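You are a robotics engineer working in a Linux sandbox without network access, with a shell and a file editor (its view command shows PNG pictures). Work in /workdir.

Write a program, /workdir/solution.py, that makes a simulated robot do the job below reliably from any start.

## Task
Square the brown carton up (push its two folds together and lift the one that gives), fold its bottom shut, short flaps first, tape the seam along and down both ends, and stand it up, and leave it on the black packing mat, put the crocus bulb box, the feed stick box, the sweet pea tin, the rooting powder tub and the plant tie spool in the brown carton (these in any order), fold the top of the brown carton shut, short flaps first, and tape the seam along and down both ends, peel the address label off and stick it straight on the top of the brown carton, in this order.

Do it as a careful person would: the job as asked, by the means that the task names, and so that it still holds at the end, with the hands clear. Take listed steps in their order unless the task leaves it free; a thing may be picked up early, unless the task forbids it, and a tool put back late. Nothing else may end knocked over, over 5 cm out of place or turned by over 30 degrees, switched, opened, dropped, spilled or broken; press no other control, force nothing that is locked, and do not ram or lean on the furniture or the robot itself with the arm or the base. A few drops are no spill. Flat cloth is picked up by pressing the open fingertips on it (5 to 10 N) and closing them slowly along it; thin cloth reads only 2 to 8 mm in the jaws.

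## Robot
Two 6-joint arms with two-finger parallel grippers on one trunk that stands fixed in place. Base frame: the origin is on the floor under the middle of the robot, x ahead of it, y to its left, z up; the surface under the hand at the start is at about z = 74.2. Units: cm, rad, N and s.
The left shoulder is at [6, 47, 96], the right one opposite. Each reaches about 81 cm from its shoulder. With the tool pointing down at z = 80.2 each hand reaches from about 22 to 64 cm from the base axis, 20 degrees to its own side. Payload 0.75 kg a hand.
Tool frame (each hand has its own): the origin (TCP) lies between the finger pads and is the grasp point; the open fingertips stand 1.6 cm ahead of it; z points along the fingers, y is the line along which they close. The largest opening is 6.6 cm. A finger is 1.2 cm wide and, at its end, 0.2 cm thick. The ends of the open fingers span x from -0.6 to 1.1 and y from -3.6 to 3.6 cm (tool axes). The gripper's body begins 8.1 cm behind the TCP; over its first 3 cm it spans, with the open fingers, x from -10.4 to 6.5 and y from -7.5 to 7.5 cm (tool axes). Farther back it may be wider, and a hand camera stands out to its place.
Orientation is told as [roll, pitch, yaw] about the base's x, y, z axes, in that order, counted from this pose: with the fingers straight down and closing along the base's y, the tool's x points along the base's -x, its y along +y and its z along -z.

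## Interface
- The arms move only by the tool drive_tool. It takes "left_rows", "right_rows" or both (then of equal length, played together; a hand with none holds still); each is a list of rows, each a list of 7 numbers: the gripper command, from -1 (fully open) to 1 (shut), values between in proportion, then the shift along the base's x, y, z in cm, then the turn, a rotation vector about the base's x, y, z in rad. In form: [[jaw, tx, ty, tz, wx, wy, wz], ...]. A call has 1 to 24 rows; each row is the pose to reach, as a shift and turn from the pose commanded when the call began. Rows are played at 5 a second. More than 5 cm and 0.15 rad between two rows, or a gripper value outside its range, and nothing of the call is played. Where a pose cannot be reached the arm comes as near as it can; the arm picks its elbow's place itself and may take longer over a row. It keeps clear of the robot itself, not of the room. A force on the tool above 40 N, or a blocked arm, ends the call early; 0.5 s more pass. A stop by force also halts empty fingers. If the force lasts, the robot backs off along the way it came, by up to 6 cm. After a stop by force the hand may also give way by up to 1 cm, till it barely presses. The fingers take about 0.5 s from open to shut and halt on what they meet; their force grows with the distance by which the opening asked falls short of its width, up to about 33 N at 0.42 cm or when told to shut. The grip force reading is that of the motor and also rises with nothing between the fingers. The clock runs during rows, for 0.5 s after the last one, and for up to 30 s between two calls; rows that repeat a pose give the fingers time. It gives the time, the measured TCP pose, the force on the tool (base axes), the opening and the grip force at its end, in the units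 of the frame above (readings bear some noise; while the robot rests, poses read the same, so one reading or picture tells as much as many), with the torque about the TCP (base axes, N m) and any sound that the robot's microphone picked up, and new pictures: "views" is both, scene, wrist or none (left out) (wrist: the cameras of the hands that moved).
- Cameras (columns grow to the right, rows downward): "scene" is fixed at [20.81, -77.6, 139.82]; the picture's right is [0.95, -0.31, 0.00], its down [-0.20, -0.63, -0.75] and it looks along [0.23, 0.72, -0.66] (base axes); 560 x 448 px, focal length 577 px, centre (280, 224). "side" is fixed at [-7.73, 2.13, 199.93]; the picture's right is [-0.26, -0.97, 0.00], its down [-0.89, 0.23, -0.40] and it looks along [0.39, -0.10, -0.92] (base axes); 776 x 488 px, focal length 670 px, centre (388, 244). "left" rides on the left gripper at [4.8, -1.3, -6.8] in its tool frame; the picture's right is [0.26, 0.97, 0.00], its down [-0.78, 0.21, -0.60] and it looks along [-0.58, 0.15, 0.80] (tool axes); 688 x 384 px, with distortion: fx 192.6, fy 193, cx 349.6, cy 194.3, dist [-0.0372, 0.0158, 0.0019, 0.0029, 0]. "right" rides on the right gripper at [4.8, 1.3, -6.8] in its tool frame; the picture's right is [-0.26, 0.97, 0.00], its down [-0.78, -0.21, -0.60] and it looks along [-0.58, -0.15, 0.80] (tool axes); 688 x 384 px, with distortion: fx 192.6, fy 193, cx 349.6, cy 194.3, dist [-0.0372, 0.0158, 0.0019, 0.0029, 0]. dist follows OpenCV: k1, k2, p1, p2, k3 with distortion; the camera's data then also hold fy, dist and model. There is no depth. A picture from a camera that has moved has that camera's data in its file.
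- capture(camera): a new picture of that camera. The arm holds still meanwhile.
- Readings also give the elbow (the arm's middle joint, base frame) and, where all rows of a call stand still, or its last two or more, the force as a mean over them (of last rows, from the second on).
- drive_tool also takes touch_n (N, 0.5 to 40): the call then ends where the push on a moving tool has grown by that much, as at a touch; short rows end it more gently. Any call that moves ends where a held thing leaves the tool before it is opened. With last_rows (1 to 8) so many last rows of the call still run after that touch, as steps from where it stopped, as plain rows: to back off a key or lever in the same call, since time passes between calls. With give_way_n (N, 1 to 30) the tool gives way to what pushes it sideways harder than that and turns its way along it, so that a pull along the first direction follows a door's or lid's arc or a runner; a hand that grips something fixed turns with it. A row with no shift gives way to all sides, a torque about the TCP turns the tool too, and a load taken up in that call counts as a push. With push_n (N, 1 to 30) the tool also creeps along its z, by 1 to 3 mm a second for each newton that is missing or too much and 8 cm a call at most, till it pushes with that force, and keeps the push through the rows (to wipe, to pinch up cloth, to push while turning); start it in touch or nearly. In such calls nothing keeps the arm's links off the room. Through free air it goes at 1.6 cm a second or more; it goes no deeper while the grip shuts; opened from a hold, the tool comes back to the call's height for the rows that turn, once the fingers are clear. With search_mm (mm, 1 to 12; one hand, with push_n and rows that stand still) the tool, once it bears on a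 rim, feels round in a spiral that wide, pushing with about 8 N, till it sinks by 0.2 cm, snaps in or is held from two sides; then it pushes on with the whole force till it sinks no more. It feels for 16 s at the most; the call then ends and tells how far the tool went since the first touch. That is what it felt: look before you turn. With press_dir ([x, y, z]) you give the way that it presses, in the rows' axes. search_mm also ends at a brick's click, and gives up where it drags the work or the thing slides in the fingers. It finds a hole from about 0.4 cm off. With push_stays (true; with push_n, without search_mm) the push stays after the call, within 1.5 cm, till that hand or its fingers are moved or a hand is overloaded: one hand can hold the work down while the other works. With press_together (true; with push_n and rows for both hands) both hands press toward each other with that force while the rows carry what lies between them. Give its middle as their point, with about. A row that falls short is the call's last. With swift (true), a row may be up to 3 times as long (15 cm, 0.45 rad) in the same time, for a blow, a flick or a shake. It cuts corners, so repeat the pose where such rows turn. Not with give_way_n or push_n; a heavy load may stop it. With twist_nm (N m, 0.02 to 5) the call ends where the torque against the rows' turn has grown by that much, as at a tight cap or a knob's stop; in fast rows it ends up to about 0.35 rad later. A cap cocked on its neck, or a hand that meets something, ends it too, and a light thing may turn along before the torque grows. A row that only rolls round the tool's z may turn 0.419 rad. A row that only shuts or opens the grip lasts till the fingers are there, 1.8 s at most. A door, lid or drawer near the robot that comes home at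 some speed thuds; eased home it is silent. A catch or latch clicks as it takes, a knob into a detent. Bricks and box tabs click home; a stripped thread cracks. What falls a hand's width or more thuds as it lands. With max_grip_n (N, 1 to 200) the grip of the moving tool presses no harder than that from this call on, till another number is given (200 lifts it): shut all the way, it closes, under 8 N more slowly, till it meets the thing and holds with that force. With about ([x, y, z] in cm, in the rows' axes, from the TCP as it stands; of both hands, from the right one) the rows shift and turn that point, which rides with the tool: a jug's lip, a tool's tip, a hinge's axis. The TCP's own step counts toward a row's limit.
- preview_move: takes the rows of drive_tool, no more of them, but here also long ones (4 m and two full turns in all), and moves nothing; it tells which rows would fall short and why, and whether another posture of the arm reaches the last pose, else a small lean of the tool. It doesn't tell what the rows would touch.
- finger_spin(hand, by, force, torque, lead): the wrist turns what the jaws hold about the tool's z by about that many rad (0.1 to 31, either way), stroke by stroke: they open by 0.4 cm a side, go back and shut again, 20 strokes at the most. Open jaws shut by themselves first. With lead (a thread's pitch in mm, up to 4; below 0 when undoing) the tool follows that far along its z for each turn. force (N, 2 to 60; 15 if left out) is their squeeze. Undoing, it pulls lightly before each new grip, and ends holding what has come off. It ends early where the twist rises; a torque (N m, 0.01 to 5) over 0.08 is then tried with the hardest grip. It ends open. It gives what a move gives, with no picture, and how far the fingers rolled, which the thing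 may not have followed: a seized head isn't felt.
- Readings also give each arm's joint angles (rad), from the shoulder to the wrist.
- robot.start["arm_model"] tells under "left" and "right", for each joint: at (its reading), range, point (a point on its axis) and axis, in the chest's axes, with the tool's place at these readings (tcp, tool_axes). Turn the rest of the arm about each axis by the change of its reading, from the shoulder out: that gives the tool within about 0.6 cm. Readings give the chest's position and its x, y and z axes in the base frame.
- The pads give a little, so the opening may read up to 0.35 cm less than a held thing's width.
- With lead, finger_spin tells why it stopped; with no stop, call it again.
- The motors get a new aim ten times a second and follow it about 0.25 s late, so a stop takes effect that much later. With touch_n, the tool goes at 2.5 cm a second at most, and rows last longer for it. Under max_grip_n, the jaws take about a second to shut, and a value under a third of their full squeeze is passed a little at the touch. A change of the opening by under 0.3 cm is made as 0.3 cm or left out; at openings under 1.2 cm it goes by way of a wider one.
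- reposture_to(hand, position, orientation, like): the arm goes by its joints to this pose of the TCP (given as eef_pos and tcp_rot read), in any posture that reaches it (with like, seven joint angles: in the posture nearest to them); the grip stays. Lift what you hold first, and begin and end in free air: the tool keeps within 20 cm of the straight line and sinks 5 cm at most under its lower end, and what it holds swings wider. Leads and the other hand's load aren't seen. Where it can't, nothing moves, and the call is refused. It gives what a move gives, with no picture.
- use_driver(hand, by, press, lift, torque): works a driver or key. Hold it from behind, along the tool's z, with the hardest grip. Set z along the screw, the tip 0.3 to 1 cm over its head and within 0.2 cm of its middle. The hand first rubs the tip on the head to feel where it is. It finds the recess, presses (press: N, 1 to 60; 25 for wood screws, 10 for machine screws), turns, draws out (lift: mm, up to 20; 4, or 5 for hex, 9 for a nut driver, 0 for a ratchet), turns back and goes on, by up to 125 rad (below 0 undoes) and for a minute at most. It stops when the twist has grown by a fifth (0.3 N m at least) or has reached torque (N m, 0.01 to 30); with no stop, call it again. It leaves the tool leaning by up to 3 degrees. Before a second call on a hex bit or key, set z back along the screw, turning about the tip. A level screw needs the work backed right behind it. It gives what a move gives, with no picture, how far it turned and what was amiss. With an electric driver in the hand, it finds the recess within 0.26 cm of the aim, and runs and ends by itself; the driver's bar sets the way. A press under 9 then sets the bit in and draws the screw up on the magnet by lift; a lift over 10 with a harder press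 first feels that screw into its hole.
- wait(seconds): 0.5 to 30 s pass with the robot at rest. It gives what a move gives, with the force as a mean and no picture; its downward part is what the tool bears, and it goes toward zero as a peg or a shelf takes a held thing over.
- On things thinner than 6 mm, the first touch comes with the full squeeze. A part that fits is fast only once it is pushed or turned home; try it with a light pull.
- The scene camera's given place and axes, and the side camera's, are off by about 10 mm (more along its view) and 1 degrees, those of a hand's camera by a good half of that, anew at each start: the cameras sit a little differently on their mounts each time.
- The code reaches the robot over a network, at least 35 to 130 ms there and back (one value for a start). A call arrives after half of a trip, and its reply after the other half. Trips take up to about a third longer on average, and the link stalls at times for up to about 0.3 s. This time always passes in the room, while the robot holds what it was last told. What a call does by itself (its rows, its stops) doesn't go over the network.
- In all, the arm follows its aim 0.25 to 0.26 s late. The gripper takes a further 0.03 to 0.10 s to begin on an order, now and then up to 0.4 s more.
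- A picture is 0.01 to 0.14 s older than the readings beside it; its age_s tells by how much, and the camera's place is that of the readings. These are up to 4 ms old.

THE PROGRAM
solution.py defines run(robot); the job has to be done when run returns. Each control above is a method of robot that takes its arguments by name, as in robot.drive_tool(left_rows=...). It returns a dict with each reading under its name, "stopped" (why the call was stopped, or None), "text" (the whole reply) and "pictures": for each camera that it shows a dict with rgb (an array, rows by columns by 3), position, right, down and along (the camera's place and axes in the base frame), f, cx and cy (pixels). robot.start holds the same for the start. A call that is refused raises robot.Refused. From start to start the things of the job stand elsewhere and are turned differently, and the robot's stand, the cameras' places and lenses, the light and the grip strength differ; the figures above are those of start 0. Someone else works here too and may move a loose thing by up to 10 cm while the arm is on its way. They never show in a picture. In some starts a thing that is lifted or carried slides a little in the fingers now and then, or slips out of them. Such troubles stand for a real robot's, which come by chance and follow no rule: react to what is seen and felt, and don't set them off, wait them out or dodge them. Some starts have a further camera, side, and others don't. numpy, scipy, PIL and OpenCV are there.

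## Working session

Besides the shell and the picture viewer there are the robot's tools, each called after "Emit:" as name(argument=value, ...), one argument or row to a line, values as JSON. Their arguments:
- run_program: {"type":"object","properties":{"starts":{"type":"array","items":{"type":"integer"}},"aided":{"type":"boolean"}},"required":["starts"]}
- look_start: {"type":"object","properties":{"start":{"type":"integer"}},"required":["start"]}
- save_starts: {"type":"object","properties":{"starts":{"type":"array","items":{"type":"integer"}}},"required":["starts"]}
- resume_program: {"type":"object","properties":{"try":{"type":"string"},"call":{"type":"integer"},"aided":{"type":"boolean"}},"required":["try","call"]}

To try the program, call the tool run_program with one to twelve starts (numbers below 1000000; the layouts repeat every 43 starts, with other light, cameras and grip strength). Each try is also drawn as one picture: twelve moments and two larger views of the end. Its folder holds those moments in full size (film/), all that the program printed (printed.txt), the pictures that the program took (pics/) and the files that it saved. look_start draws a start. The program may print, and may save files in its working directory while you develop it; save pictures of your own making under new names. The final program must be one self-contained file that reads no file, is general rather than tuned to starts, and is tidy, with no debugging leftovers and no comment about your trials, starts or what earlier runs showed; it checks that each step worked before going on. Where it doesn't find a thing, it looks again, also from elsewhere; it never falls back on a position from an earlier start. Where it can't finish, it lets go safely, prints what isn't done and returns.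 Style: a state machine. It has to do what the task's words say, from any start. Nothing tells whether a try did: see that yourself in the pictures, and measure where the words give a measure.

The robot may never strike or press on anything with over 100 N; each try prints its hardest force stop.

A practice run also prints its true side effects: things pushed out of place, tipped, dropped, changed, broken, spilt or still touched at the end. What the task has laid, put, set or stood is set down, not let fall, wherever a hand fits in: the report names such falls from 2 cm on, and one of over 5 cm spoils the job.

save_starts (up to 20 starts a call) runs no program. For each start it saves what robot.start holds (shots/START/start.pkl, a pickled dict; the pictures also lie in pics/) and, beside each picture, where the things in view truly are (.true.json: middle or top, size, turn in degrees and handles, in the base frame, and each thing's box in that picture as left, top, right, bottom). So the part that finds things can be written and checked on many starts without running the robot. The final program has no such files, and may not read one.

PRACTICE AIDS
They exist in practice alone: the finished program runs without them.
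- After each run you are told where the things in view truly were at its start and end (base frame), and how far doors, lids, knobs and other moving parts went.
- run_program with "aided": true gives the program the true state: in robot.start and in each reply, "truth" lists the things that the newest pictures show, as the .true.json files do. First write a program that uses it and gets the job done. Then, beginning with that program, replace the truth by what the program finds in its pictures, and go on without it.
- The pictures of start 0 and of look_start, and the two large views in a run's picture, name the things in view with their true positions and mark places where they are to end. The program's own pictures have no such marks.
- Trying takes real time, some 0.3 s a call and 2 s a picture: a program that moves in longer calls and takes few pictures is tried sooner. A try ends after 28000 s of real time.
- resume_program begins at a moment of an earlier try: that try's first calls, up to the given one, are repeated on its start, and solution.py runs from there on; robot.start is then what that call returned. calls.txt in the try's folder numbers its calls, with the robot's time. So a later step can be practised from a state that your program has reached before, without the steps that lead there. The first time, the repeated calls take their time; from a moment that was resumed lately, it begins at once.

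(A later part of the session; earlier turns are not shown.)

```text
truly, at the start (base frame, cm): brown carton middle [42.8, -13.8, 74.4], turned -78.0 degrees; black packing mat top [43.5, -17.0, 74.2], turned 90.0 degrees; crocus bulb box middle [32.8, 11.7, 76.0], turned 79.0 degrees; brown carton inside top [38.4, -14.7, 82.0], turned -78.0 degrees; feed stick box middle [43.9, 15.0, 75.2], turned -80.0 degrees; sweet pea tin middle [53.0, 11.1, 75.1], turned -16.0 degrees; rooting powder tub middle [62.2, 14.6, 76.0], turned 170.0 degrees; plant tie spool middle [60.7, -7.4, 76.1], turned -65.0 degrees; address label middle [67.1, -27.2, 81.5], turned -87.0 degrees; brown carton back bottom flap middle [37.3, -30.3, 75.3], turned to 0.0 degrees (shut 90.0, open 0.0); brown carton back wall middle [46.0, -28.4, 75.3], turned to 178.0 degrees (shut 90.0, open 0.0); brown carton front bottom flap middle [34.1, -15.7, 74.4], turned to 0.0 degrees (shut 90.0, open 0.0); brown carton left bottom flap middle [33.7, -12.2, 75.0], turned to 0.0 degrees (shut 90.0, open 0.0); brown carton back top flap middle [54.7, -26.5, 75.3], turned to 0.0 degrees (shut 90.0, open 0.0); brown carton left wall middle [42.0, -10.3, 75.0], turned to 2.0 degrees (shut 90.0, open 0.0); brown carton front top flap middle [51.4, -11.9, 74.4], turned to 0.0 degrees (shut 90.0, open 0.0)
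truly, at the end (base frame, cm): brown carton middle [44.6, -13.5, 79.4], turned -165.0 degrees; black packing mat top [43.5, -17.0, 74.2], turned 90.0 degrees; address label middle [42.4, -6.3, 84.7], turned -75.0 degrees; brown carton right top flap middle [35.1, -7.9, 84.1], turned to 90.3 degrees (shut 90.0, open 0.0); brown carton right wall middle [31.5, -9.1, 79.4], turned to 87.5 degrees (shut 90.0, open 0.0); brown carton front top flap middle [43.6, -9.8, 84.5], turned to 90.3 degrees (shut 90.0, open 0.0); brown carton back top flap middle [41.0, -2.5, 84.5], turned to 90.3 degrees (shut 90.0, open 0.0); brown carton back wall middle [40.0, 1.2, 79.4], turned to 92.5 degrees (shut 90.0, open 0.0); brown carton left top flap middle [49.4, -4.4, 83.8], turned to 94.6 degrees (shut 90.0, open 0.0); hanging planter middle [62.0, 31.0, 121.1], turned 90.0 degrees; brown carton left wall middle [53.1, -3.3, 79.4], turned to 87.5 degrees (shut 90.0, open 0.0); leaflet middle [77.9, 2.0, 87.3], turned -90.0 degrees
truly, parts that move: brown carton back bottom flap turns from 90 (shut) to 0 (open) degrees: 0 at the start, -3.1 to 90.5 on the way, 90 at the end; brown carton back wall turns from 90 (shut) to 0 (open) degrees: 178 at the start, 45 to 178 on the way, 92.5 at the end; brown carton front bottom flap turns from 90 (shut) to 0 (open) degrees: 0 at the start, 0 to 90.4 on the way, 90 at the end; brown carton left bottom flap turns from 90 (shut) to 0 (open) degrees: 0 at the start, 0 to 156.3 on the way, 89.7 at the end; brown carton back top flap turns from 90 (shut) to 0 (open) degrees: 0 at the start, -69.6 to 90.4 on the way, 90.3 at the end; brown carton left wall turns from 90 (shut) to 0 (open) degrees: 2 at the start, 2 to 135 on the way, 87.5 at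 the end; brown carton front top flap turns from 90 (shut) to 0 (open) degrees: 0 at the start, -72.9 to 90.4 on the way, 90.3 at the end; brown carton left top flap turns from 90 (shut) to 0 (open) degrees: 0 at the start, -1.1 to 159.2 on the way, 94.6 at the end
13:03:25 pack: the feed stick box has moved
 pack: an arm was stopped (stopped in row 1 (left hand): the held thing left the tool; the commanded pose is now the measured one)
 pack: the sweet pea tin has moved
 seal: the tape does not stick along the seam
 seal: the tape does not catch on an end wall
 end #851 t1503 real 1218

start 64: the program ran to its end; ended at 1471 s after 866 calls; force stops 0; side effects: none; picture: runs/172_start64/film.png
truly, at the start (base frame, cm): brown carton middle [38.5, 0.5, 74.4], turned -90.0 degrees; black packing mat top [38.5, -7.0, 74.2], turned 90.0 degrees; crocus bulb box middle [33.4, 27.2, 76.0], turned -89.0 degrees; brown carton inside top [34.0, 0.5, 82.0], turned -90.0 degrees; feed stick box middle [42.5, 24.8, 75.2], turned -70.0 degrees; sweet pea tin middle [54.4, 19.2, 75.1], turned -37.0 degrees; rooting powder tub middle [56.6, 27.4, 76.0], turned -85.0 degrees; plant tie spool middle [56.5, 3.4, 76.0], turned 29.0 degrees; address label middle [61.5, -17.0, 81.5], turned -90.0 degrees; brown carton back bottom flap middle [29.6, -14.5, 75.3], turned to 0.0 degrees (shut 90.0, open 0.0); brown carton back wall middle [38.5, -14.5, 75.3], turned to 178.0 degrees (shut 90.0, open 0.0); brown carton left wall middle [38.5, 4.0, 75.0], turned to 2.0 degrees (shut 90.0, open 0.0); brown carton left bottom flap middle [30.0, 4.0, 75.0], turned to 0.0 degrees (shut 90.0, open 0.0); brown carton left top flap middle [47.0, 4.0, 75.0], turned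 to 0.0 degrees (shut 90.0, open 0.0); brown carton front bottom flap middle [29.6, 0.5, 74.4], turned to 0.0 degrees (shut 90.0, open 0.0); brown carton back top flap middle [47.4, -14.5, 75.3], turned to 0.0 degrees (shut 90.0, open 0.0)
truly, at the end (base frame, cm): brown carton middle [31.3, -14.5, 79.4], turned 134.0 degrees; rooting powder tub middle [34.7, -11.0, 80.9], turned 81.0 degrees; address label middle [61.5, -17.0, 81.5], turned -90.0 degrees; hanging planter middle [57.0, 41.0, 121.1], turned 90.0 degrees; cream windowsill pot middle [41.0, -74.0, 79.0], turned -75.0 degrees; brown carton front top flap middle [33.5, -12.3, 86.8], turned to 53.3 degrees (shut 90.0, open 0.0); brown carton left top flap middle [41.6, -14.3, 83.8], turned to 94.8 degrees (shut 90.0, open 0.0); tube plug middle [49.6, 64.4, 74.7], turned -90.0 degrees; brown carton left wall middle [44.4, -16.9, 79.4], turned to 87.4 degrees (shut 90.0, open 0.0); terracotta windowsill pot middle [55.0, -74.0, 79.0], turned -75.0 degrees
truly, parts that move: brown carton back bottom flap turns from 90 (shut) to 0 (open) degrees: 0 at the start, -2.7 to 90.5 on the way, 90 at the end; brown carton back wall turns from 90 (shut) to 0 (open) degrees: 178 at the start, 45 to 178 on the way, 92.6 at the end; brown carton left wall turns from 90 (shut) to 0 (open) degrees: 2 at the start, 2 to 135 on the way, 87.4 at the end; brown carton left bottom flap turns from 90 (shut) to 0 (open) degrees: 0 at the start, 0 to 158.7 on the way, 89.7 at the end; brown carton left top flap turns from 90 (shut) to 0 (open) degrees: 0 at the start, -0.3 to 159.8 on the way, 94.8 at the end; brown carton front bottom flap turns from 90 (shut) to 0 (open) degrees: 0 at the start, 0 to 90.4 on the way,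 90 at the end; brown carton back top flap turns from 90 (shut) to 0 (open) degrees: 0 at the start, -72 to 90.4 on the way, 53.3 at the end; brown carton right bottom flap turns from 90 (shut) to 0 (open) degrees: -0 at the start, -0 to 159.4 on the way, 89.7 at the end
13:03:43 square_up: a finger slipped over a fold
 square_up: a finger slipped over a fold
 pack: the feed stick box has moved
 pack: an arm was stopped (stopped in row 3 (left hand): the held thing left the tool; the commanded pose is now the measured one)
 seal: the roller finds no end wall
 seal: the tape gun is not to be seen
 seal: the tape gun is not to be seen
 seal: the tape gun is not to be seen
 seal: the tape gun is not to be seen
 seal: the tape gun is not to be seen
 Traceback Failed it did not work in 6 tries [('step', 2122)]
 end #866 t1471 real 1254

start 65: the program ran to its end; ended at 1188 s after 651 calls; force stops 0; side effects: none; picture: runs/172_start65/film.png
truly, at the start (base frame, cm): brown carton middle [39.0, -18.5, 74.4], turned -77.0 degrees; black packing mat top [43.5, -22.0, 74.2], turned 90.0 degrees; crocus bulb box middle [35.1, 5.3, 76.1], turned 107.0 degrees; brown carton inside top [34.7, -19.5, 82.0], turned -77.0 degrees; feed stick box middle [43.7, 9.3, 75.2], turned 100.0 degrees; sweet pea tin middle [41.7, 21.9, 75.1], turned -169.0 degrees; rooting powder tub middle [55.5, 11.0, 76.0], turned -141.0 degrees; plant tie spool middle [63.8, 11.4, 76.0], turned -11.0 degrees; address label middle [68.7, -32.5, 81.5], turned -97.0 degrees; brown carton back wall middle [42.5, -33.1, 75.3], turned to 178.0 degrees (shut 90.0, open 0.0); brown carton back bottom flap middle [33.8, -35.1, 75.3], turned to 0.0 degrees (shut 90.0, open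 0.0); brown carton right wall middle [43.3, -36.5, 74.6], turned to 2.0 degrees (shut 90.0, open 0.0); brown carton back top flap middle [51.1, -31.0, 75.3], turned to 0.0 degrees (shut 90.0, open 0.0); brown carton right bottom flap middle [35.0, -38.4, 74.6], turned to -0.0 degrees (shut 90.0, open 0.0); brown carton right top flap middle [51.5, -34.5, 74.6], turned to -0.0 degrees (shut 90.0, open 0.0); brown carton left wall middle [38.2, -15.1, 75.0], turned to 2.0 degrees (shut 90.0, open 0.0)
truly, at the end (base frame, cm): brown carton middle [44.9, -18.5, 79.4], turned -164.0 degrees; black packing mat top [43.5, -22.0, 74.2], turned 90.0 degrees; address label middle [42.6, -11.5, 84.7], turned -75.0 degrees; brown carton right top flap middle [35.3, -13.0, 83.7], turned to 95.7 degrees (shut 90.0, open 0.0); brown carton right wall middle [31.7, -14.2, 79.4], turned to 87.4 degrees (shut 90.0, open 0.0); brown carton front top flap middle [43.8, -14.8, 84.5], turned to 90.3 degrees (shut 90.0, open 0.0); brown carton back top flap middle [41.1, -7.5, 84.5], turned to 90.4 degrees (shut 90.0, open 0.0); brown carton back wall middle [40.0, -3.9, 79.4], turned to 92.6 degrees (shut 90.0, open 0.0); brown carton left top flap middle [49.6, -9.3, 83.8], turned to 94.8 degrees (shut 90.0, open 0.0); hanging planter middle [62.0, 26.0, 121.1], turned 90.0 degrees; brown carton left wall middle [53.2, -8.1, 79.4], turned to 87.4 degrees (shut 90.0, open 0.0); leaflet middle [77.9, -3.0, 87.3], turned -90.0 degrees; red tape gun middle [49.9, -51.4, 76.9], turned -6.0 degrees
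truly, parts that move: brown carton back wall turns from 90 (shut) to 0 (open) degrees: 178 at the start, 45 to 178 on the way, 92.6 at the end; brown carton back bottom flap turns from 90 (shut) to 0 (open) degrees: 0 at the start, -2.2 to 90.5 on the way, 90 at the end; brown carton right wall turns from 90 (shut) to 0 (open) degrees: 2 at the start, 2 to 135 on the way, 87.4 at the end; brown carton back top flap turns from 90 (shut) to 0 (open) degrees: 0 at the start, -71.8 to 90.5 on the way, 90.4 at the end; brown carton right bottom flap turns from 90 (shut) to 0 (open) degrees: -0 at the start, -0 to 160.9 on the way, 89.7 at the end; brown carton right top flap turns from 90 (shut) to 0 (open) degrees: -0 at the start, -0 to 159.9 on the way, 95.7 at the end; brown carton left wall turns from 90 (shut) to 0 (open) degrees: 2 at the start, 2 to 135 on the way, 87.4 at the end; brown carton front bottom flap turns from 90 (shut) to 0 (open) degrees: 0 at the start, 0 to 90.4 on the way, 90.3 at the end
13:03:26 make_room: a finger has landed on the feed stick box
 make_room: the feed stick box has moved
 end #651 t1188 real 1012
```

```bash
cd /workdir; grep -A14 -m1 '== .*fold_short_flaps' <(tac runs/172_start45/log.txt | head -60 | tac) | cut -c1-200; echo; grep -A8 -m1 '== .*fold_short_flaps' <(tac runs/172_start62/log.txt | head -60 | tac) | cut -c1-200; echo; tail -22 runs/172_start60/log.txt | cut -c1-160 | head -10; cat src/60_things.py
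```

```text
== #523 t913 r798 fold_short_flaps
#528 see carton [ 41.7  -9.4 -50.7  -2.5   2.7   6.  -37.2 -37.8] q1.5 moved 0.0 carton off [-0.1 -0.8 -0.3]_[ 35.1 -14.7  79.4] y129 t90 btf-39 bw92 ftf-36 ltf0 lw87 rtf0 rw87
  #536 MOVED brown carton by [ 1.  -0.3 -0.2  2.   0. ] in fold_short_flaps>fold_short_flap
#541 see carton [ 42.  -10.1 -49.9  -2.2  35.6   5.  -36.8 -38. ] q1.5 moved 0.7 carton off [-0.1 -0.8 -0.1]_[ 35.5 -15.5  79.4] y130 t90 btf-39 bw92 ftf-36 ltf93 lw87 rtf0 rw87
fold_short_flaps: a short flap still stands
#555 see carton [ 42.  -10.1 -49.9  -2.2  33.8   5.7 -36.8 -37.9] q1.5 moved 0.0 carton off [-0.1 -0.8 -0.1]_[ 35.5 -15.5  79.4] y130 t90 btf-39 bw92 ftf-36 ltf93 lw87 rbf89 rtf0 rw87
#567 see carton [ 42.3 -10.5 -49.2  -2.2  36.    6.1 -37.  -38.1] q1.5 moved 0.5 carton off [ 0.1 -0.9 -0.8]_[ 35.8 -16.1  79.4] y130 t90 btf-39 bw92 ftf-36 ltf99 lw87 rtf0 rw87
fold_short_flaps: a short flap still stands
#581 see carton [ 42.2 -10.5 -49.4  -2.2  34.9   5.6 -36.3 -38.2] q1.5 moved 0.1 carton off [ 0.1 -0.9 -0.6]_[ 35.8 -16.1  79.4] y130 t90 btf-39 bw92 ftf-36 ltf99 lw87 rtf0 rw87
  #585 STOP stopped in row 1 (right hand): the held thing left the tool; the commanded pose is now the measured one
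#593 see carton [ 42.3 -10.7 -48.8  -2.2  36.7   6.6 -36.9 -38. ] q1.5 moved 0.2 carton off [-0.  -0.9 -0.2]_[ 35.9 -16.3  79.4] y131 t90 btf-39 bw92 ftf-36 ltf102 lw87 rtf0 rw87
fold_short_flaps: a short flap still stands
#607 see carton [ 42.3 -10.7 -48.8  -2.4  36.2   5.7 -37.1 -38. ] q1.5 moved 0.0 carton off [ 0.  -0.9 -0.2]_[ 35.9 -16.3  79.4] y131 t90 btf-39 bw92 ftf-36 ltf102 lw87 rtf0 rw87
  #611 MOVED brown carton by [ 0.4 -1.   0.   2.   0. ] in fold_short_flaps>fold_short_flap>set_opening
#619 see carton [ 42.4 -10.9 -48.4  -2.2  37.5   5.1 -36.7 -38.5] q1.6 moved 0.2 carton off [-0.  -0.9 -0.6]_[ 35.9 -16.5  79.4] y131 t90 btf-39 bw92 ftf-36 ltf102 lw87 rtf0 rw87

== #474 t826 r749 fold_short_flaps
#479 see carton [ 38.2 -13.4 -49.7  -2.5   0.5   4.8 -39.  -38.4] q1.6 moved 0.0 carton off [ 0.1 -0.1 -0.3]_[ 32.3 -18.5  79.4] y130 t90 btf-38 bw92 ftf-37 ltf0 lw87 rtf0 rw87
  #484 STOP stopped in row 1 (right hand): the held thing left the tool; the commanded pose is now the measured one
#492 see carton [ 38.4 -14.  -49.2  -2.5  34.3   3.9 -39.2 -38.5] q1.6 moved 0.6 carton off [ 0.  -0.1  0.2]_[ 32.6 -19.1  79.4] y131 t90 btf-38 bw92 ftf-37 ltf94 lw87 rtf0 rw87
fold_short_flaps: a short flap still stands
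#506 see carton [ 38.5 -14.  -49.3  -2.4 118.1   4.6 -38.7 -38.1] q1.6 moved 0.0 carton off [ 0.  -0.1  0.3]_[ 32.6 -19.1  79.4] y131 t90 btf-38 bw92 ftf-37 ltf94 lw87 rtf0 rw87
  #510 MOVED brown carton by [ 0.8 -0.7 -0.1  3.   0. ] in fold_short_flaps>fold_short_flap>set_opening
  #510 STOP stopped in row 1 (right hand): the held thing left the tool; the commanded pose is now the measured one
#518 see carton [ 38.5 -14.3 -48.9  -2.7  35.3   3.6 -39.1 -38.4] q1.6 moved 0.3 carton off [ 0.1 -0.  -0.1]_[ 32.7 -19.4  79.4] y131 t90 btf-38 bw92 ftf-37 ltf101 lw87 rtf0 rw87

#450 see plant tie spool [48.3  5.4  0. ] q0.1 moved 0.1 ([48.0, 5.6, 76.0], 43.0, 0)
#453 see plant tie spool [48.3  5.4  0. ] q0.1 moved 0.1 ([48.0, 5.6, 76.0], 43.0, 0)
#461 see plant tie spool [48.2  5.4  0. ] q1.7 moved 0.0 ([48.0, 5.6, 76.0], 43.0, 0)
pack: the plant tie spool is not where it was
#473 see plant tie spool [48.3  5.4  0. ] q0.1 moved 0.1 ([48.0, 5.6, 76.0], 43.0, 0)
#476 see plant tie spool [48.3  5.4  0. ] q0.1 moved 0.1 ([48.0, 5.6, 76.0], 43.0, 0)
#484 see plant tie spool [48.2  5.5  0. ] q1.7 moved 0.0 ([48.0, 5.6, 76.0], 43.0, 0)
pack: the plant tie spool is not where it was
#496 see plant tie spool [48.3  5.4  0. ] q0.1 moved 0.1 ([48.0, 5.6, 76.0], 43.0, 0)
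#499 see plant tie spool [48.2  5.4  0. ] q0.1 moved 0.1 ([48.0, 5.6, 76.0], 43.0, 0)
# ---------------------------------------------------------------------------- the things

CARD = dict(card=1, tape=1, yellow=0)


class Thing:
    """A thing made of parts (palette, faces in its own axes), and the pose (x, y, yaw) it was last seen at."""

    slack = (8,)                        # degrees of doubt in its angles for each cm in its place

    def __init__(self, name, size, parts, period=180.0, middle=(0, 0), least=0.4):
        self.name, self.size, self.period, self.middle, self.least = name, vec(*size), period, vec(*middle, 0), least
        self.palettes, self.faces = zip(*parts)
        self.pose, self.base, self.least_area = None, TABLE_Z, 0.4 * size[0] * size[1]
        if not period:
            self.slack = (0,)

    @property
    def axes(self):
        return about(Z, self.pose[2])

    @property
    def place(self):
        return vec(*self.pose[:3], self.base)

    @property
    def flat(self):
        return self.size[2] < 2

    @property
    def centre(self):
        return vec(*self.pose[:2], self.base + self.size[2] / 2) + self.axes @ self.middle

    def shapes(self, poses):
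        return [posed(faces + self.base * Z, poses) for faces in self.faces]

    def solid(self):
        return Solid(self.centre, self.size, self.axes, round=not self.period)

    def refine(self, views, guess, spread, **options):
        """The pose near the guess that fits best, and how well: above 1 if it is the thing.

        On the carton only the last part counts, which has the thing's own colour.
        """
        pose, contrasts, areas = fit(views, self.palettes, self.shapes, guess, spread * vec(1, 1, *self.slack), **options)
        marks = contrasts / self.least
        return pose, min(marks[-1] if self.base > MAT_Z else marks.min(), areas.max() / self.least_area)

    def track(self, views, guess=None, spread=1.0, **options):
        """Look for the thing near a guess, by default where it was; True if it is seen there."""
        pose, quality = self.refine(views, self.pose if guess is None else guess, spread, **options)
        if quality > 1:
            self.take(pose)
        return quality > 1

    def take(self, pose):
        self.pose = pose

    def find(self, views, box, taken=()):
        """Look for the thing anywhere in the box (x0, x1, y0, y1), except on the taken solids."""
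        if self.faces[0] is None:
            guesses = [self.pose + np.pad(way, (0, len(self.pose) - 2)) for way in product((-7, 0, 7), repeat=2)]
            best = max((self.refine(views, guess, 2, rounds=8) for guess in guesses), key=lambda result: result[1])
            return self.track(views, best[0])
        heights = [self.base + faces[..., 2].max() for faces in self.faces]
        best = (None, 0.0)
        for place in likely_places(views, self.palettes, heights, min(self.size[:2]), box, taken, 3):
            for yaw in np.arange(0, self.period or 1, 60):
                trial = self.refine(views, (*(place - about(Z, yaw)[:2] @ self.middle), yaw), 2, rounds=8)
                best = max(best, trial, key=lambda result: result[1])
            if best[1] > 1.3:
                break
        return best[1] > 0.5 and self.track(views, (*best[0][:2], wrap(best[0][2], self.period or 1)), 0.6)


def printed_box(name, colour, size):
    faces = block((-size[0] / 2, size[0] / 2), (-size[1] / 2, size[1] / 2), (0, size[2]))
    return Thing(name, size, [({colour: 1, 'pale': 1, 'dark': 0}, faces), ({colour: 1}, faces)], least=0.18)


def goods():
    """What goes into the carton, in the order of packing."""
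    return [printed_box('feed stick box', 'yellow', (10, 4.5, 2.4)),
            printed_box('crocus bulb box', 'purple', (9, 5.5, 4)),
            printed_box('sweet pea tin', 'blue', (7.5, 5, 2.2)),
            Thing('rooting powder tub', (4.4, 4.4, 4), [(dict(red=1), drum(2.2, (3.2, 4)))], period=0),
            Thing('plant tie spool', (4.5, 4.5, 4), [(dict(card=1), drum(2.25, (3.7, 4))),
                                                     (dict(twine=1), drum(2.0, (0.3, 3.7)))], period=0, least=(0.25, 0.08))]


class TapeGun(Thing):
    """The gun as it lies on its side. Its origin is the roller and its handle points along -x."""

    HUB = vec(-10.3, 6.35, 0)

    def __init__(self):
        red = np.concatenate([block((-29.2, -16.3), (2.55, 4.55), (1.5, 4.45)), drum(3.6, (5.3, 5.5), 12) + self.HUB])
        super().__init__('tape gun', (31, 5.6, 5.6), [(dict(red=1), red)], period=360, middle=(-14, 2), least=0.5)
        self.least_area = 35

    def solid(self):
        hub = vec(*self.pose[:2], self.centre[2]) + self.axes @ self.HUB
        return Solids([super().solid(), Solid(hub, (11.2, 11.2, 5.6), round=True)])


def packing_mat():
    mat = Thing('mat', (30, 44, 0.2), [(dict(dark=1, card=0.3), block((-15, 15), (-22, 22), (0, 0.2))[5:])], least=0.2)
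    mat.slack = (0.5,)
    return mat


def address_label():
    faces = block((-5.7, 5.7), (-3.8, 3.8), (0, 7.5))[5:]
    return Thing('label', (11.4, 7.6, 7.5), [(dict(pale=1, dark=-0.6), faces)])


def flat_carton():
    """Its x runs from the bottom flaps to the top flaps; its two folds lie at the ends of y."""
    faces = np.concatenate([block((-12.55, 12.55), (-18.2, 18.2), (0.2, 1.1)), block((-5, 5), (-18.6, 18.6), (0.2, 1.1))])
    return Thing('carton', (25, 37, 1.3), [(CARD, faces)], least=0.5)


class Tube(Thing):
    """The carton on its front wall. Its pose is that wall's, and the angle at which the end walls rise."""

    slack = (3, 6)

    def __init__(self, pose):
        super().__init__('carton', (25, 30, 16), [(CARD, None)], least=0.55)
        self.pose = pose

    def shapes(self, poses):
        rise = 15.35 * (np.outer(sin(poses[:, 3]), Z) - np.outer(cos(poses[:, 3]), Y))
        ring = np.stack([0 * rise + 11.2 * Y, 0 * rise - 11.2 * Y, rise - 11.2 * Y, rise + 11.2 * Y], 1) + (MAT_Z + 0.2) * Z
        ahead = np.roll(ring, 1, 1)
        return [posed(np.stack([ring - 12.55 * X, ring + 12.55 * X, ahead + 12.55 * X, ahead - 12.55 * X], 2), poses)]

    @property
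    def back_wall(self):
        return vec(*self.pose[:2], MAT_Z + 0.2) + self.axes @ (15.35 * vec(0, -cos(self.pose[3]), sin(self.pose[3])))

    def solid(self):
        return Solid(at_height((self.back_wall[:2] + self.pose[:2]) / 2, 82), (25, 23 + 15 * abs(cos(self.pose[3])), 16), self.axes)


HALF_LENGTH, HALF_WIDTH, FLAP = 11.35, 7.85, 7.5
UPRIGHT_RIM, UPTURNED_RIM = 84.6, 91.8


class Carton(Thing):
    """The carton as it stands. Its pose also has its skew and how far its four upper flaps lean in.

    Its own axes are e along the seam, n across it, and z; the flaps are those at +e, -e, +n and -n.
    """

    def __init__(self, rim, pose):
        super().__init__('carton', (2 * HALF_LENGTH, 2 * HALF_WIDTH, rim - TABLE_Z), [(CARD, None)], least=0.5)
        self.rim, self.pose, self.flaps_seen = rim, vec(*pose), None

    def take(self, pose):
        """Outlines tell the flaps' angles only roughly, so these are kept apart."""
        self.pose[:4], self.flaps_seen = pose[:4], pose[4:]

    @property
    def e(self):
        return azimuth(self.pose[2])

    @property
    def n(self):
        return azimuth(self.pose[2] + 90)

    @property
    def flaps(self):
        return self.pose[4:]

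    @property
    def slack(self):
        return (3, 3, *np.where(self.flaps == 90, 0, 10))

    def at(self, s=0.0, n=0.0, up=0.0):
        """A point told from the middle of the rim."""
        return vec(*self.pose[:2], self.rim + up) + s * self.e + n * self.n

    def shapes(self, poses):
        body = block((-HALF_LENGTH, HALF_LENGTH), (-HALF_WIDTH, HALF_WIDTH), (MAT_Z + 0.1, self.rim))
        faces = list(np.repeat(body[:4 if self.rim == UPTURNED_RIM else 5, None], len(poses), 1))
        for angle, out, far, half, up in zip(poses[:, 4:].T, (X, -X, Y, -Y), (11.25, 11.25, 7.75, 7.75),
                                             (7.15, 7.15, 10.65, 10.65), (0, 0, 0.35, 0.35)):
            ends = out * far + (self.rim + up) * Z + np.outer([1, -1, -1, 1], np.cross(Z, out)) * half
            faces.append(ends + (np.outer(cos(angle), Z) - np.outer(sin(angle), out))[:, None] * vec(0, 0, FLAP, FLAP)[:, None])
        faces = np.stack(faces, 1)
        faces[..., 0] += faces[..., 1] * sin(poses[:, 3, None, None])
        return [posed(faces, poses)]

    def solid(self):
        flaps = [Solid(face.mean(0), (norm(face[1] - face[0]), 1.5, FLAP), frame(face[2] - face[1], face[1] - face[0]))
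                 for face in self.shapes(self.pose[None])[0][0, -4:]]
        return Solids([super().solid()] + flaps)
```

```bash
cd /workdir && ls runs/172_start60/fit4* | head -20; grep -n -A12 '== .* pack' runs/172_start60/log.txt | tail -70 | head -40 | cut -c1-150; cp runs/172_start60/fit453_plant.png tmp/a.png; cat src/50_vision.py
```

```text
runs/172_start60/fit407_carton.png
runs/172_start60/fit410_rooting.png
runs/172_start60/fit427_plant.png
runs/172_start60/fit430_plant.png
runs/172_start60/fit438_plant.png
runs/172_start60/fit450_plant.png
runs/172_start60/fit453_plant.png
runs/172_start60/fit461_plant.png
runs/172_start60/fit473_plant.png
runs/172_start60/fit476_plant.png
runs/172_start60/fit484_plant.png
runs/172_start60/fit496_plant.png
runs/172_start60/fit499_plant.png
49:== #263 t461 r500 pack
50-#266 see feed stick box [44.9 16.4 74. ] q2.0 moved 0.1 ([44.6, 16.6, 75.2], 74.0, 0)
51-#270 astride (180, 0, 0) l [0.1 0.  0.3] w6.60 rel[-0.4  0.2  0.1] z75.2 yaw74 tilt0 sn[-17.9  22.4]
52-#272 lifted l [-0.1 -0.  -0.5] w4.32 rel[-0.4  0.2 -0.4] z78.9 yaw74 tilt3 sn[-18.   22.3]
53-#276 set l [0.1 0.1 0.8] w4.32 rel[-0.3  0.1 -0.5] z75.2 yaw65 tilt0 sn[-22.8   9.3]
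54-#279 left l [-0.   0.1 -0.1] w6.60 rel[-0.2  0.1 -4.5] z75.2 yaw65 tilt0 sn[-22.8   9.3]
55:== #279 t485 r511 pack
56-#284 see carton [ 40.1 -11.7 -47.6  -2.3   0.4   5.5 -39.2 -39.4] q1.7 moved 0.0 carton off [ 0.1 -0.   0.6]_[ 34.5 -17.   79.4] y133 t90 btf-39 bw
57-#287 see feed stick box [31.9 11.5 64.5] q2.1 moved 0.3 ([31.6, 11.4, 75.2], 65.0, 0)
58-#292 astride (0, -15, 0) r [ 0.  -0.1 -0.5] w6.55 rel[-0.4 -0.1  0.9] z75.2 yaw65 tilt0 sn[-22.8   9.3]
59-#294 lifted r [ 0.  -0.1 -0.7] w4.32 rel[-0.4 -0.1  0.9] z80.0 yaw65 tilt0 sn[-22.7   9.2]
60-#300 set r [ 0.1 -0.1  0.1] w4.32 rel[-0.2  0.2  0.3] z76.9 yaw-47 tilt16 sn[-0.1  3.4]
61-#303 left r [ 0.1 -0.1 -0.5] w6.60 rel[ -0.2   0.3 -19.6] z76.1 yaw-47 tilt0 sn[-0.2  3.5]
62:== #303 t526 r548 pack
63-#306 see crocus bulb box [ 46.4  30.  -23.6] q2.4 moved 0.2 ([45.9, 30.2, 76.0], -23.0, 0)
64-#310 astride (0, 0, 0) l [-0.2  0.   0.1] w6.60 rel[-0.4  0.2 -0.1] z76.0 yaw-23 tilt0 sn[-27.   32.5]
65-#312 lifted l [ 0.1 -0.1 -0.2] w5.33 rel[-0.4  0.1 -0.1] z80.7 yaw-23 tilt0 sn[-26.7  32.6]
66-#317 set l [-0.   0.1  0.1] w5.33 rel[-0.3 -0.   0. ] z76.2 yaw-114 tilt1 sn[-22.8   9.2]
67-#320 left l [ 0.  -0.1  0. ] w6.53 rel[-0.3  0.2 -5. ] z76.0 yaw-114 tilt0 sn[-22.8   9.2]
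68:== #320 t552 r566 pack
69-#325 see carton [ 40.1 -11.7 -47.6  -2.4   0.6   5.6 -39.6 -39. ] q1.6 moved 0.0 carton off [ 0.1 -0.   0.6]_[ 34.5 -17.   79.4] y133 t90 btf-39 bw
70-#328 see crocus bulb box [31.9 11.7 65.4] q2.2 moved 0.4 ([31.5, 11.4, 76.0], -114.0, 0)
71-#333 astride (0, -15, 0) r [-0.  -0.1 -0.3] w6.60 rel[-0.3 -0.2  0.3] z76.0 yaw-114 tilt0 sn[-22.9   9.3]
72-#335 lifted r [-0.3 -0.2 -1.1] w5.33 rel[-0.3 -0.2  0.3] z80.2 yaw-114 tilt1 sn[-22.9   9. ]
73-#341 set r [0.1 0.2 0.5] w5.30 rel[-0.2  0.2 -0.1] z78.0 yaw133 tilt11 sn[-0.4 -2.9]
74-#344 left r [ 0.  -0.  -0.1] w6.50 rel[ -0.4   0.2 -20. ] z76.9 yaw134 tilt0 sn[-0.4 -3.2]
75:== #344 t590 r593 pack
76-#348 see sweet pea tin [60.4 10.3 22.8] q1.6 moved 0.0 ([60.1, 10.6, 75.1], 23.0, 0)
77-#352 astride (180, 20, 10) l [-0.   0.  -0.2] w6.53 rel[-0.3  0.3  0.4] z75.1 yaw23 tilt0 sn[-3.  29.8]
78-#355 lifted l [-0.4  0.  -0.7] w5.11 rel[-0.3  0.5  0.5] z79.7 yaw23 tilt1 sn[-3.3 29.8]
79-#360 set l [0.1 0.1 0.4] w5.11 rel[-0.2  0.1  0.4] z75.7 yaw65 tilt9 sn[-22.8   9.5]
80-#363 left l [0.1 0.1 0.1] w6.60 rel[-0.2  0.2 -4.8] z75.1 yaw65 tilt0 sn[-22.9   9.5]
81:== #363 t621 r612 pack
82-#368 see carton [ 40.  -11.7 -47.4  -2.1  -0.    5.6 -39.3 -38.9] q1.5 moved 0.1 carton off [ 0.1 -0.   0.4]_[ 34.4 -17.   79.4] y133 t90 btf-39 bw
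83-#371 see sweet pea tin [32.2 12.  65.1] q1.6 moved 0.8 ([31.7, 11.6, 75.1], 65.0, 0)
84-#376 astride (0, -15, 0) r [ 0.1 -0.   0.2] w6.50 rel[-0.6 -0.4  0.1] z75.1 yaw65 tilt0 sn[-22.7   9.7]
85-#378 lifted r [-0.2 -0.3 -1.5] w4.90 rel[-0.5 -0.5  0.1] z78.4 yaw65 tilt1 sn[-22.6   9.3]
86-#384 set r [-0.2  0.1  0. ] w4.90 rel[-0.5  0.5  0.2] z78.9 yaw-47 tilt10 sn[-0.9  3.6]
87-#387 left r [-0.1  0.1 -0.9] w6.60 rel[ -0.5   0.6 -16.6] z78.4 yaw-48 tilt0 sn[-0.9  3.7]
88:== #387 t662 r648 pack
# ---------------------------------------------------------------------------- vision

COLOURS = {
    'table': [(123, 137, 110), (150, 166, 135), (100, 112, 92), (72, 84, 66), (168, 174, 148)],
    'twine': [(78, 117, 69), (50, 76, 40), (94, 145, 85), (130, 195, 115)],
    'dark': [(90, 94, 98), (60, 60, 62), (28, 28, 28), (138, 144, 152), (115, 114, 114), (70, 76, 90)],
    'pale': [(238, 242, 240), (212, 226, 238), (192, 190, 180), (160, 158, 150), (222, 220, 208)],
    'card': [(239, 209, 162), (207, 179, 139), (243, 236, 190), (220, 208, 171), (175, 142, 105),
             (140, 112, 80), (105, 83, 60), (205, 165, 118), (72, 56, 40), (255, 254, 210), (255, 254, 230)],
    'tape': [(205, 146, 65), (229, 168, 88), (164, 112, 50), (238, 187, 108), (120, 80, 34)],
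    'yellow': [(130, 115, 48), (179, 159, 62), (235, 222, 105), (235, 234, 152), (210, 195, 85)],
    'red': [(200, 78, 71), (235, 95, 84), (220, 114, 110), (229, 143, 142), (150, 60, 52), (255, 160, 155),
            (255, 190, 185), (255, 212, 208)],
    'purple': [(143, 116, 185), (162, 126, 214), (99, 78, 133), (74, 56, 100), (197, 176, 226)],
    'blue': [(93, 134, 206), (59, 88, 141), (141, 174, 224), (50, 75, 118)],
}
LEVELS = 48


def colour_table():
    """For each of LEVELS^3 colours, how likely it is each of the named ones."""
    def lab(rgb):
        return cv2.cvtColor(np.float32(rgb)[None] / 255, cv2.COLOR_RGB2Lab)[0] * np.float32([0.5, 1, 1])
    steps = (np.arange(LEVELS) + 0.5) * 256 / LEVELS
    grid = lab(np.stack(np.meshgrid(steps, steps, steps, indexing='ij'), -1).reshape(-1, 3))
    distances = np.array([np.linalg.norm(grid[:, None] - lab(samples), axis=2).min(1) for samples in COLOURS.values()])
    odds = np.exp((distances.min(0) - distances) / 1.5)
    return dict(zip(COLOURS, odds / odds.sum(0)))


LIKELY = colour_table()


def colour_cast(views):
    """Gains that give the table, the greenest large thing in one camera's views, its usual hue."""
    grid = np.stack(np.meshgrid(np.arange(28, 60.0), np.arange(-50, 45.0), [TABLE_Z]), -1).reshape(-1, 3)
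    colours = np.vstack([view.sample(cv2.blur(view.rgb, (5, 5)), grid)[0] for view in views]) + 1.0
    colours = colours[(colours[:, 1] > 70) & (colours[:, 1] < 190)]
    if len(colours) < 50:
        return np.ones(3)
    green = np.log(colours) @ [-0.5, 1, -0.5]
    gains = COLOURS['table'][0] / np.median(colours[green > np.quantile(green, 0.6)], 0)
    return gains / gains[1]


def evidence(view, palette):
    """For each pixel how well it fits the palette {colour: -1 to 1}; colours not named count -1."""
    if view.colours is None:
        rgb = cv2.GaussianBlur(view.rgb, (0, 0), 0.7)
        levels = np.minimum(rgb * np.where(np.maximum(rgb, rgb[..., 1:2]) < 250, view.gains, 1) * (LEVELS / 256), LEVELS - 1)
        view.colours = levels.astype(int) @ [LEVELS ** 2, LEVELS, 1]
    return sum(LIKELY[name] * palette.get(name, -1) for name in COLOURS)[view.colours]


class Silhouettes:
    """Sums one view's evidence over outlines, for many candidate poses at a time, in square cm."""

    def __init__(self, view, palette, ignore=()):
        self.view = view
        rays = view.own_rays(np.stack(np.meshgrid(*map(np.arange, view.size[::-1])), -1))
        world = rays @ view.axes.T
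        before_wall = world[..., 0] * (view.place[2] - TABLE_Z) < -world[..., 2] * (BACK_WALL - view.place[0])
        hidden = np.zeros(view.size, np.uint8)
        for corners in ignore:
            view.cover(hidden, corners)
        weight = rays[..., 2] ** 3 / view.matrix[0, 0] ** 2 * (view.open & before_wall & (hidden == 0))
        self.sums = [np.pad(np.cumsum(image, 1), ((0, 0), (1, 1))) for image in (weight * evidence(view, palette), weight)]

    def __call__(self, faces, rows_wanted, layers=1):
        """faces: candidates x faces x 4 corners x 3. Gives the evidence and, if asked, the area in view."""
        height, width = self.view.size
        corners = self.view.homogeneous(faces)
        top, bottom = 0, height
        if corners[..., 2].min() > 0.5:
            v = corners[..., 1] / corners[..., 2]
            top, bottom = int(np.clip(v.min(), 0, height)), int(np.clip(v.max() + 1, 0, height))
        stride = max(1, (bottom - top) // rows_wanted)
        rows = np.arange(top + stride // 2, bottom, stride)
        lines = np.cross(corners, np.roll(corners, -1, 2))
        lines *= np.sign((lines[:, :, :1] * corners[:, :, 2:3]).sum(-1, keepdims=True))
        a, b, c = np.moveaxis(lines, (3, 2), (0, 1))[:, :, :, None]
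        a = np.where(np.abs(a) < 1e-6, 1e-6, a)
        cuts = np.float32(-b / a) * np.float32(rows)[:, None] + np.float32(0.5 - c / a)
        starts = np.where(a > 0, cuts, 0).max(0).clip(0, width)
        ends = np.sort(np.where(a < 0, cuts, width).min(0).clip(starts, width))
        starts = np.sort(starts)
        starts[..., 1:] = np.maximum(starts[..., 1:], ends[..., :-1])
        limits = np.stack([ends, starts])
        index = limits.astype(int)
        share, index = limits - index, index + rows[:, None] * (width + 2)
        scale = stride * ((faces.mean((1, 2)) - self.view.place) ** 2).sum(1)
        totals = [(sums.take(index) * (1 - share) + sums.take(index + 1) * share).sum((2, 3)) for sums in self.sums[:layers]]
        return np.array([(total[0] - total[1]) * scale for total in totals])


BACK_WALL = 82.0


def fit(views, palettes, shapes, guess, spread, ignore=(), rounds=16):
    """Fit a model's outlines to the views by the cross-entropy method.

    shapes(candidates) gives the faces of each part of the model; palettes has the parts' colours.
    Returns the best candidate, by how much each part then stands out (0 to 1), and its area in view.
    """
    parts = [[Silhouettes(view, palette, ignore) for view in views] for palette in palettes]
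    guess, spread, rng = vec(*guess), vec(*spread), np.random.default_rng(0)
    count = 16 + 8 * len(guess)
    weights = np.log(count // 4 + 0.5) - np.log(np.arange(count // 4) + 1)
    weights /= weights.sum()
    mean, scatter = np.zeros(len(guess)), np.eye(len(guess))
    for turn in range(rounds):
        noise = rng.normal(size=(count * (3 if turn == 0 else 1) // 2, len(guess))) @ np.linalg.cholesky(scatter).T
        tries = mean + np.vstack([noise, -noise])
        scores = sum(judge(faces, 30 + 8 * turn)[0] for judges, faces in zip(parts, shapes(guess + tries * spread))
                     for judge in judges) - 0.15 * (tries ** 2).sum(1)
        steps = tries[np.argsort(-scores)[:len(weights)]] - mean
        mean, scatter = mean + weights @ steps, 0.3 * scatter + 0.7 * (steps.T * weights) @ steps
    best = guess + mean * spread
    contrasts, areas = [], []
    for judges, faces in zip(parts, shapes(best[None])):
        grown = np.concatenate([faces + 1.2 * azimuth(angle) for angle in range(0, 360, 60)], 1)
        inner, outer = (sum(judge(outline, 200, 2)[:, 0] for judge in judges) for outline in (faces, grown))
        contrasts.append((inner[0] / (inner[1] + 1) - (outer[0] - inner[0]) / (outer[1] - inner[1] + 1)) / 2)
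        areas.append(inner[1])
    return best, np.array(contrasts), np.array(areas)


def likely_places(views, palettes, heights, size, box, taken, count):
    """The free places in box (x0, x1, y0, y1) round which, seen from above, most of the colours show."""
    xs, ys = np.arange(box[0], box[1], 0.5), np.arange(box[2], box[3], 0.5)
    score = 0
    for palette, z in zip(palettes, heights):
        grid = np.stack(np.meshgrid(xs, ys, [z], indexing='ij'), -1).reshape(-1, 3)
        total, seen = np.zeros(len(grid)), np.full(len(grid), 0.5)
        for view in views:
            values, visible = view.sample(evidence(view, {max(palette, key=palette.get): 1}), grid)
            total[visible] += values + 1
            seen[visible] += 1
        for solid in taken:
            total[solid.distance(grid * [1, 1, 0] + (TABLE_Z + 0.6) * Z) < 0.5] = 0
        score = score + np.log(cv2.GaussianBlur((total / seen).reshape(len(xs), -1), (0, 0), size / 1.5) + 0.02)
    places = []
    for _ in range(count):
        i, j = np.unravel_index(score.argmax(), score.shape)
        places.append(vec(xs[i], ys[j]))
        score[np.hypot(xs[:, None] - xs[i], ys - ys[j]) < size] = -np.inf
    return places


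def block(x, y, z):
    """The six faces of a box with the given ranges."""
    ring = ((0, 0), (0, 1), (1, 1), (1, 0))
    return np.array([[(x[k], y[i], z[j]) for i, j in ring] for k in (0, 1)]
                    + [[(x[i], y[k], z[j]) for i, j in ring] for k in (0, 1)]
                    + [[(x[i], y[j], z[k]) for i, j in ring] for k in (0, 1)], float)


def drum(radius, z, sides=8):
    """Faces that cover an upright cylinder with the range z."""
    rim = np.array([azimuth(360 * k / sides) for k in range(sides)]) * radius * (1 + 1.6 / sides ** 2)
    half = sides // 2
    return np.array([rim[[k, k + 1, -k - 2, -k - 1]] + height * Z for k in range(half - 1) for height in z]
                    + [rim[[k, k + half, k + half, k]] + np.outer(np.repeat(z, 2), Z) for k in range(half)])


def posed(faces, poses):
    """Faces (one set, or one for each pose) turned and shifted by poses (x, y, yaw, ...)."""
    x, y, yaw = (poses[:, k, None, None] for k in range(3))
    u, v, w = np.moveaxis(faces, -1, 0)
    return np.stack([x + cos(yaw) * u - sin(yaw) * v, y + sin(yaw) * u + cos(yaw) * v, w + 0 * x], -1)
```

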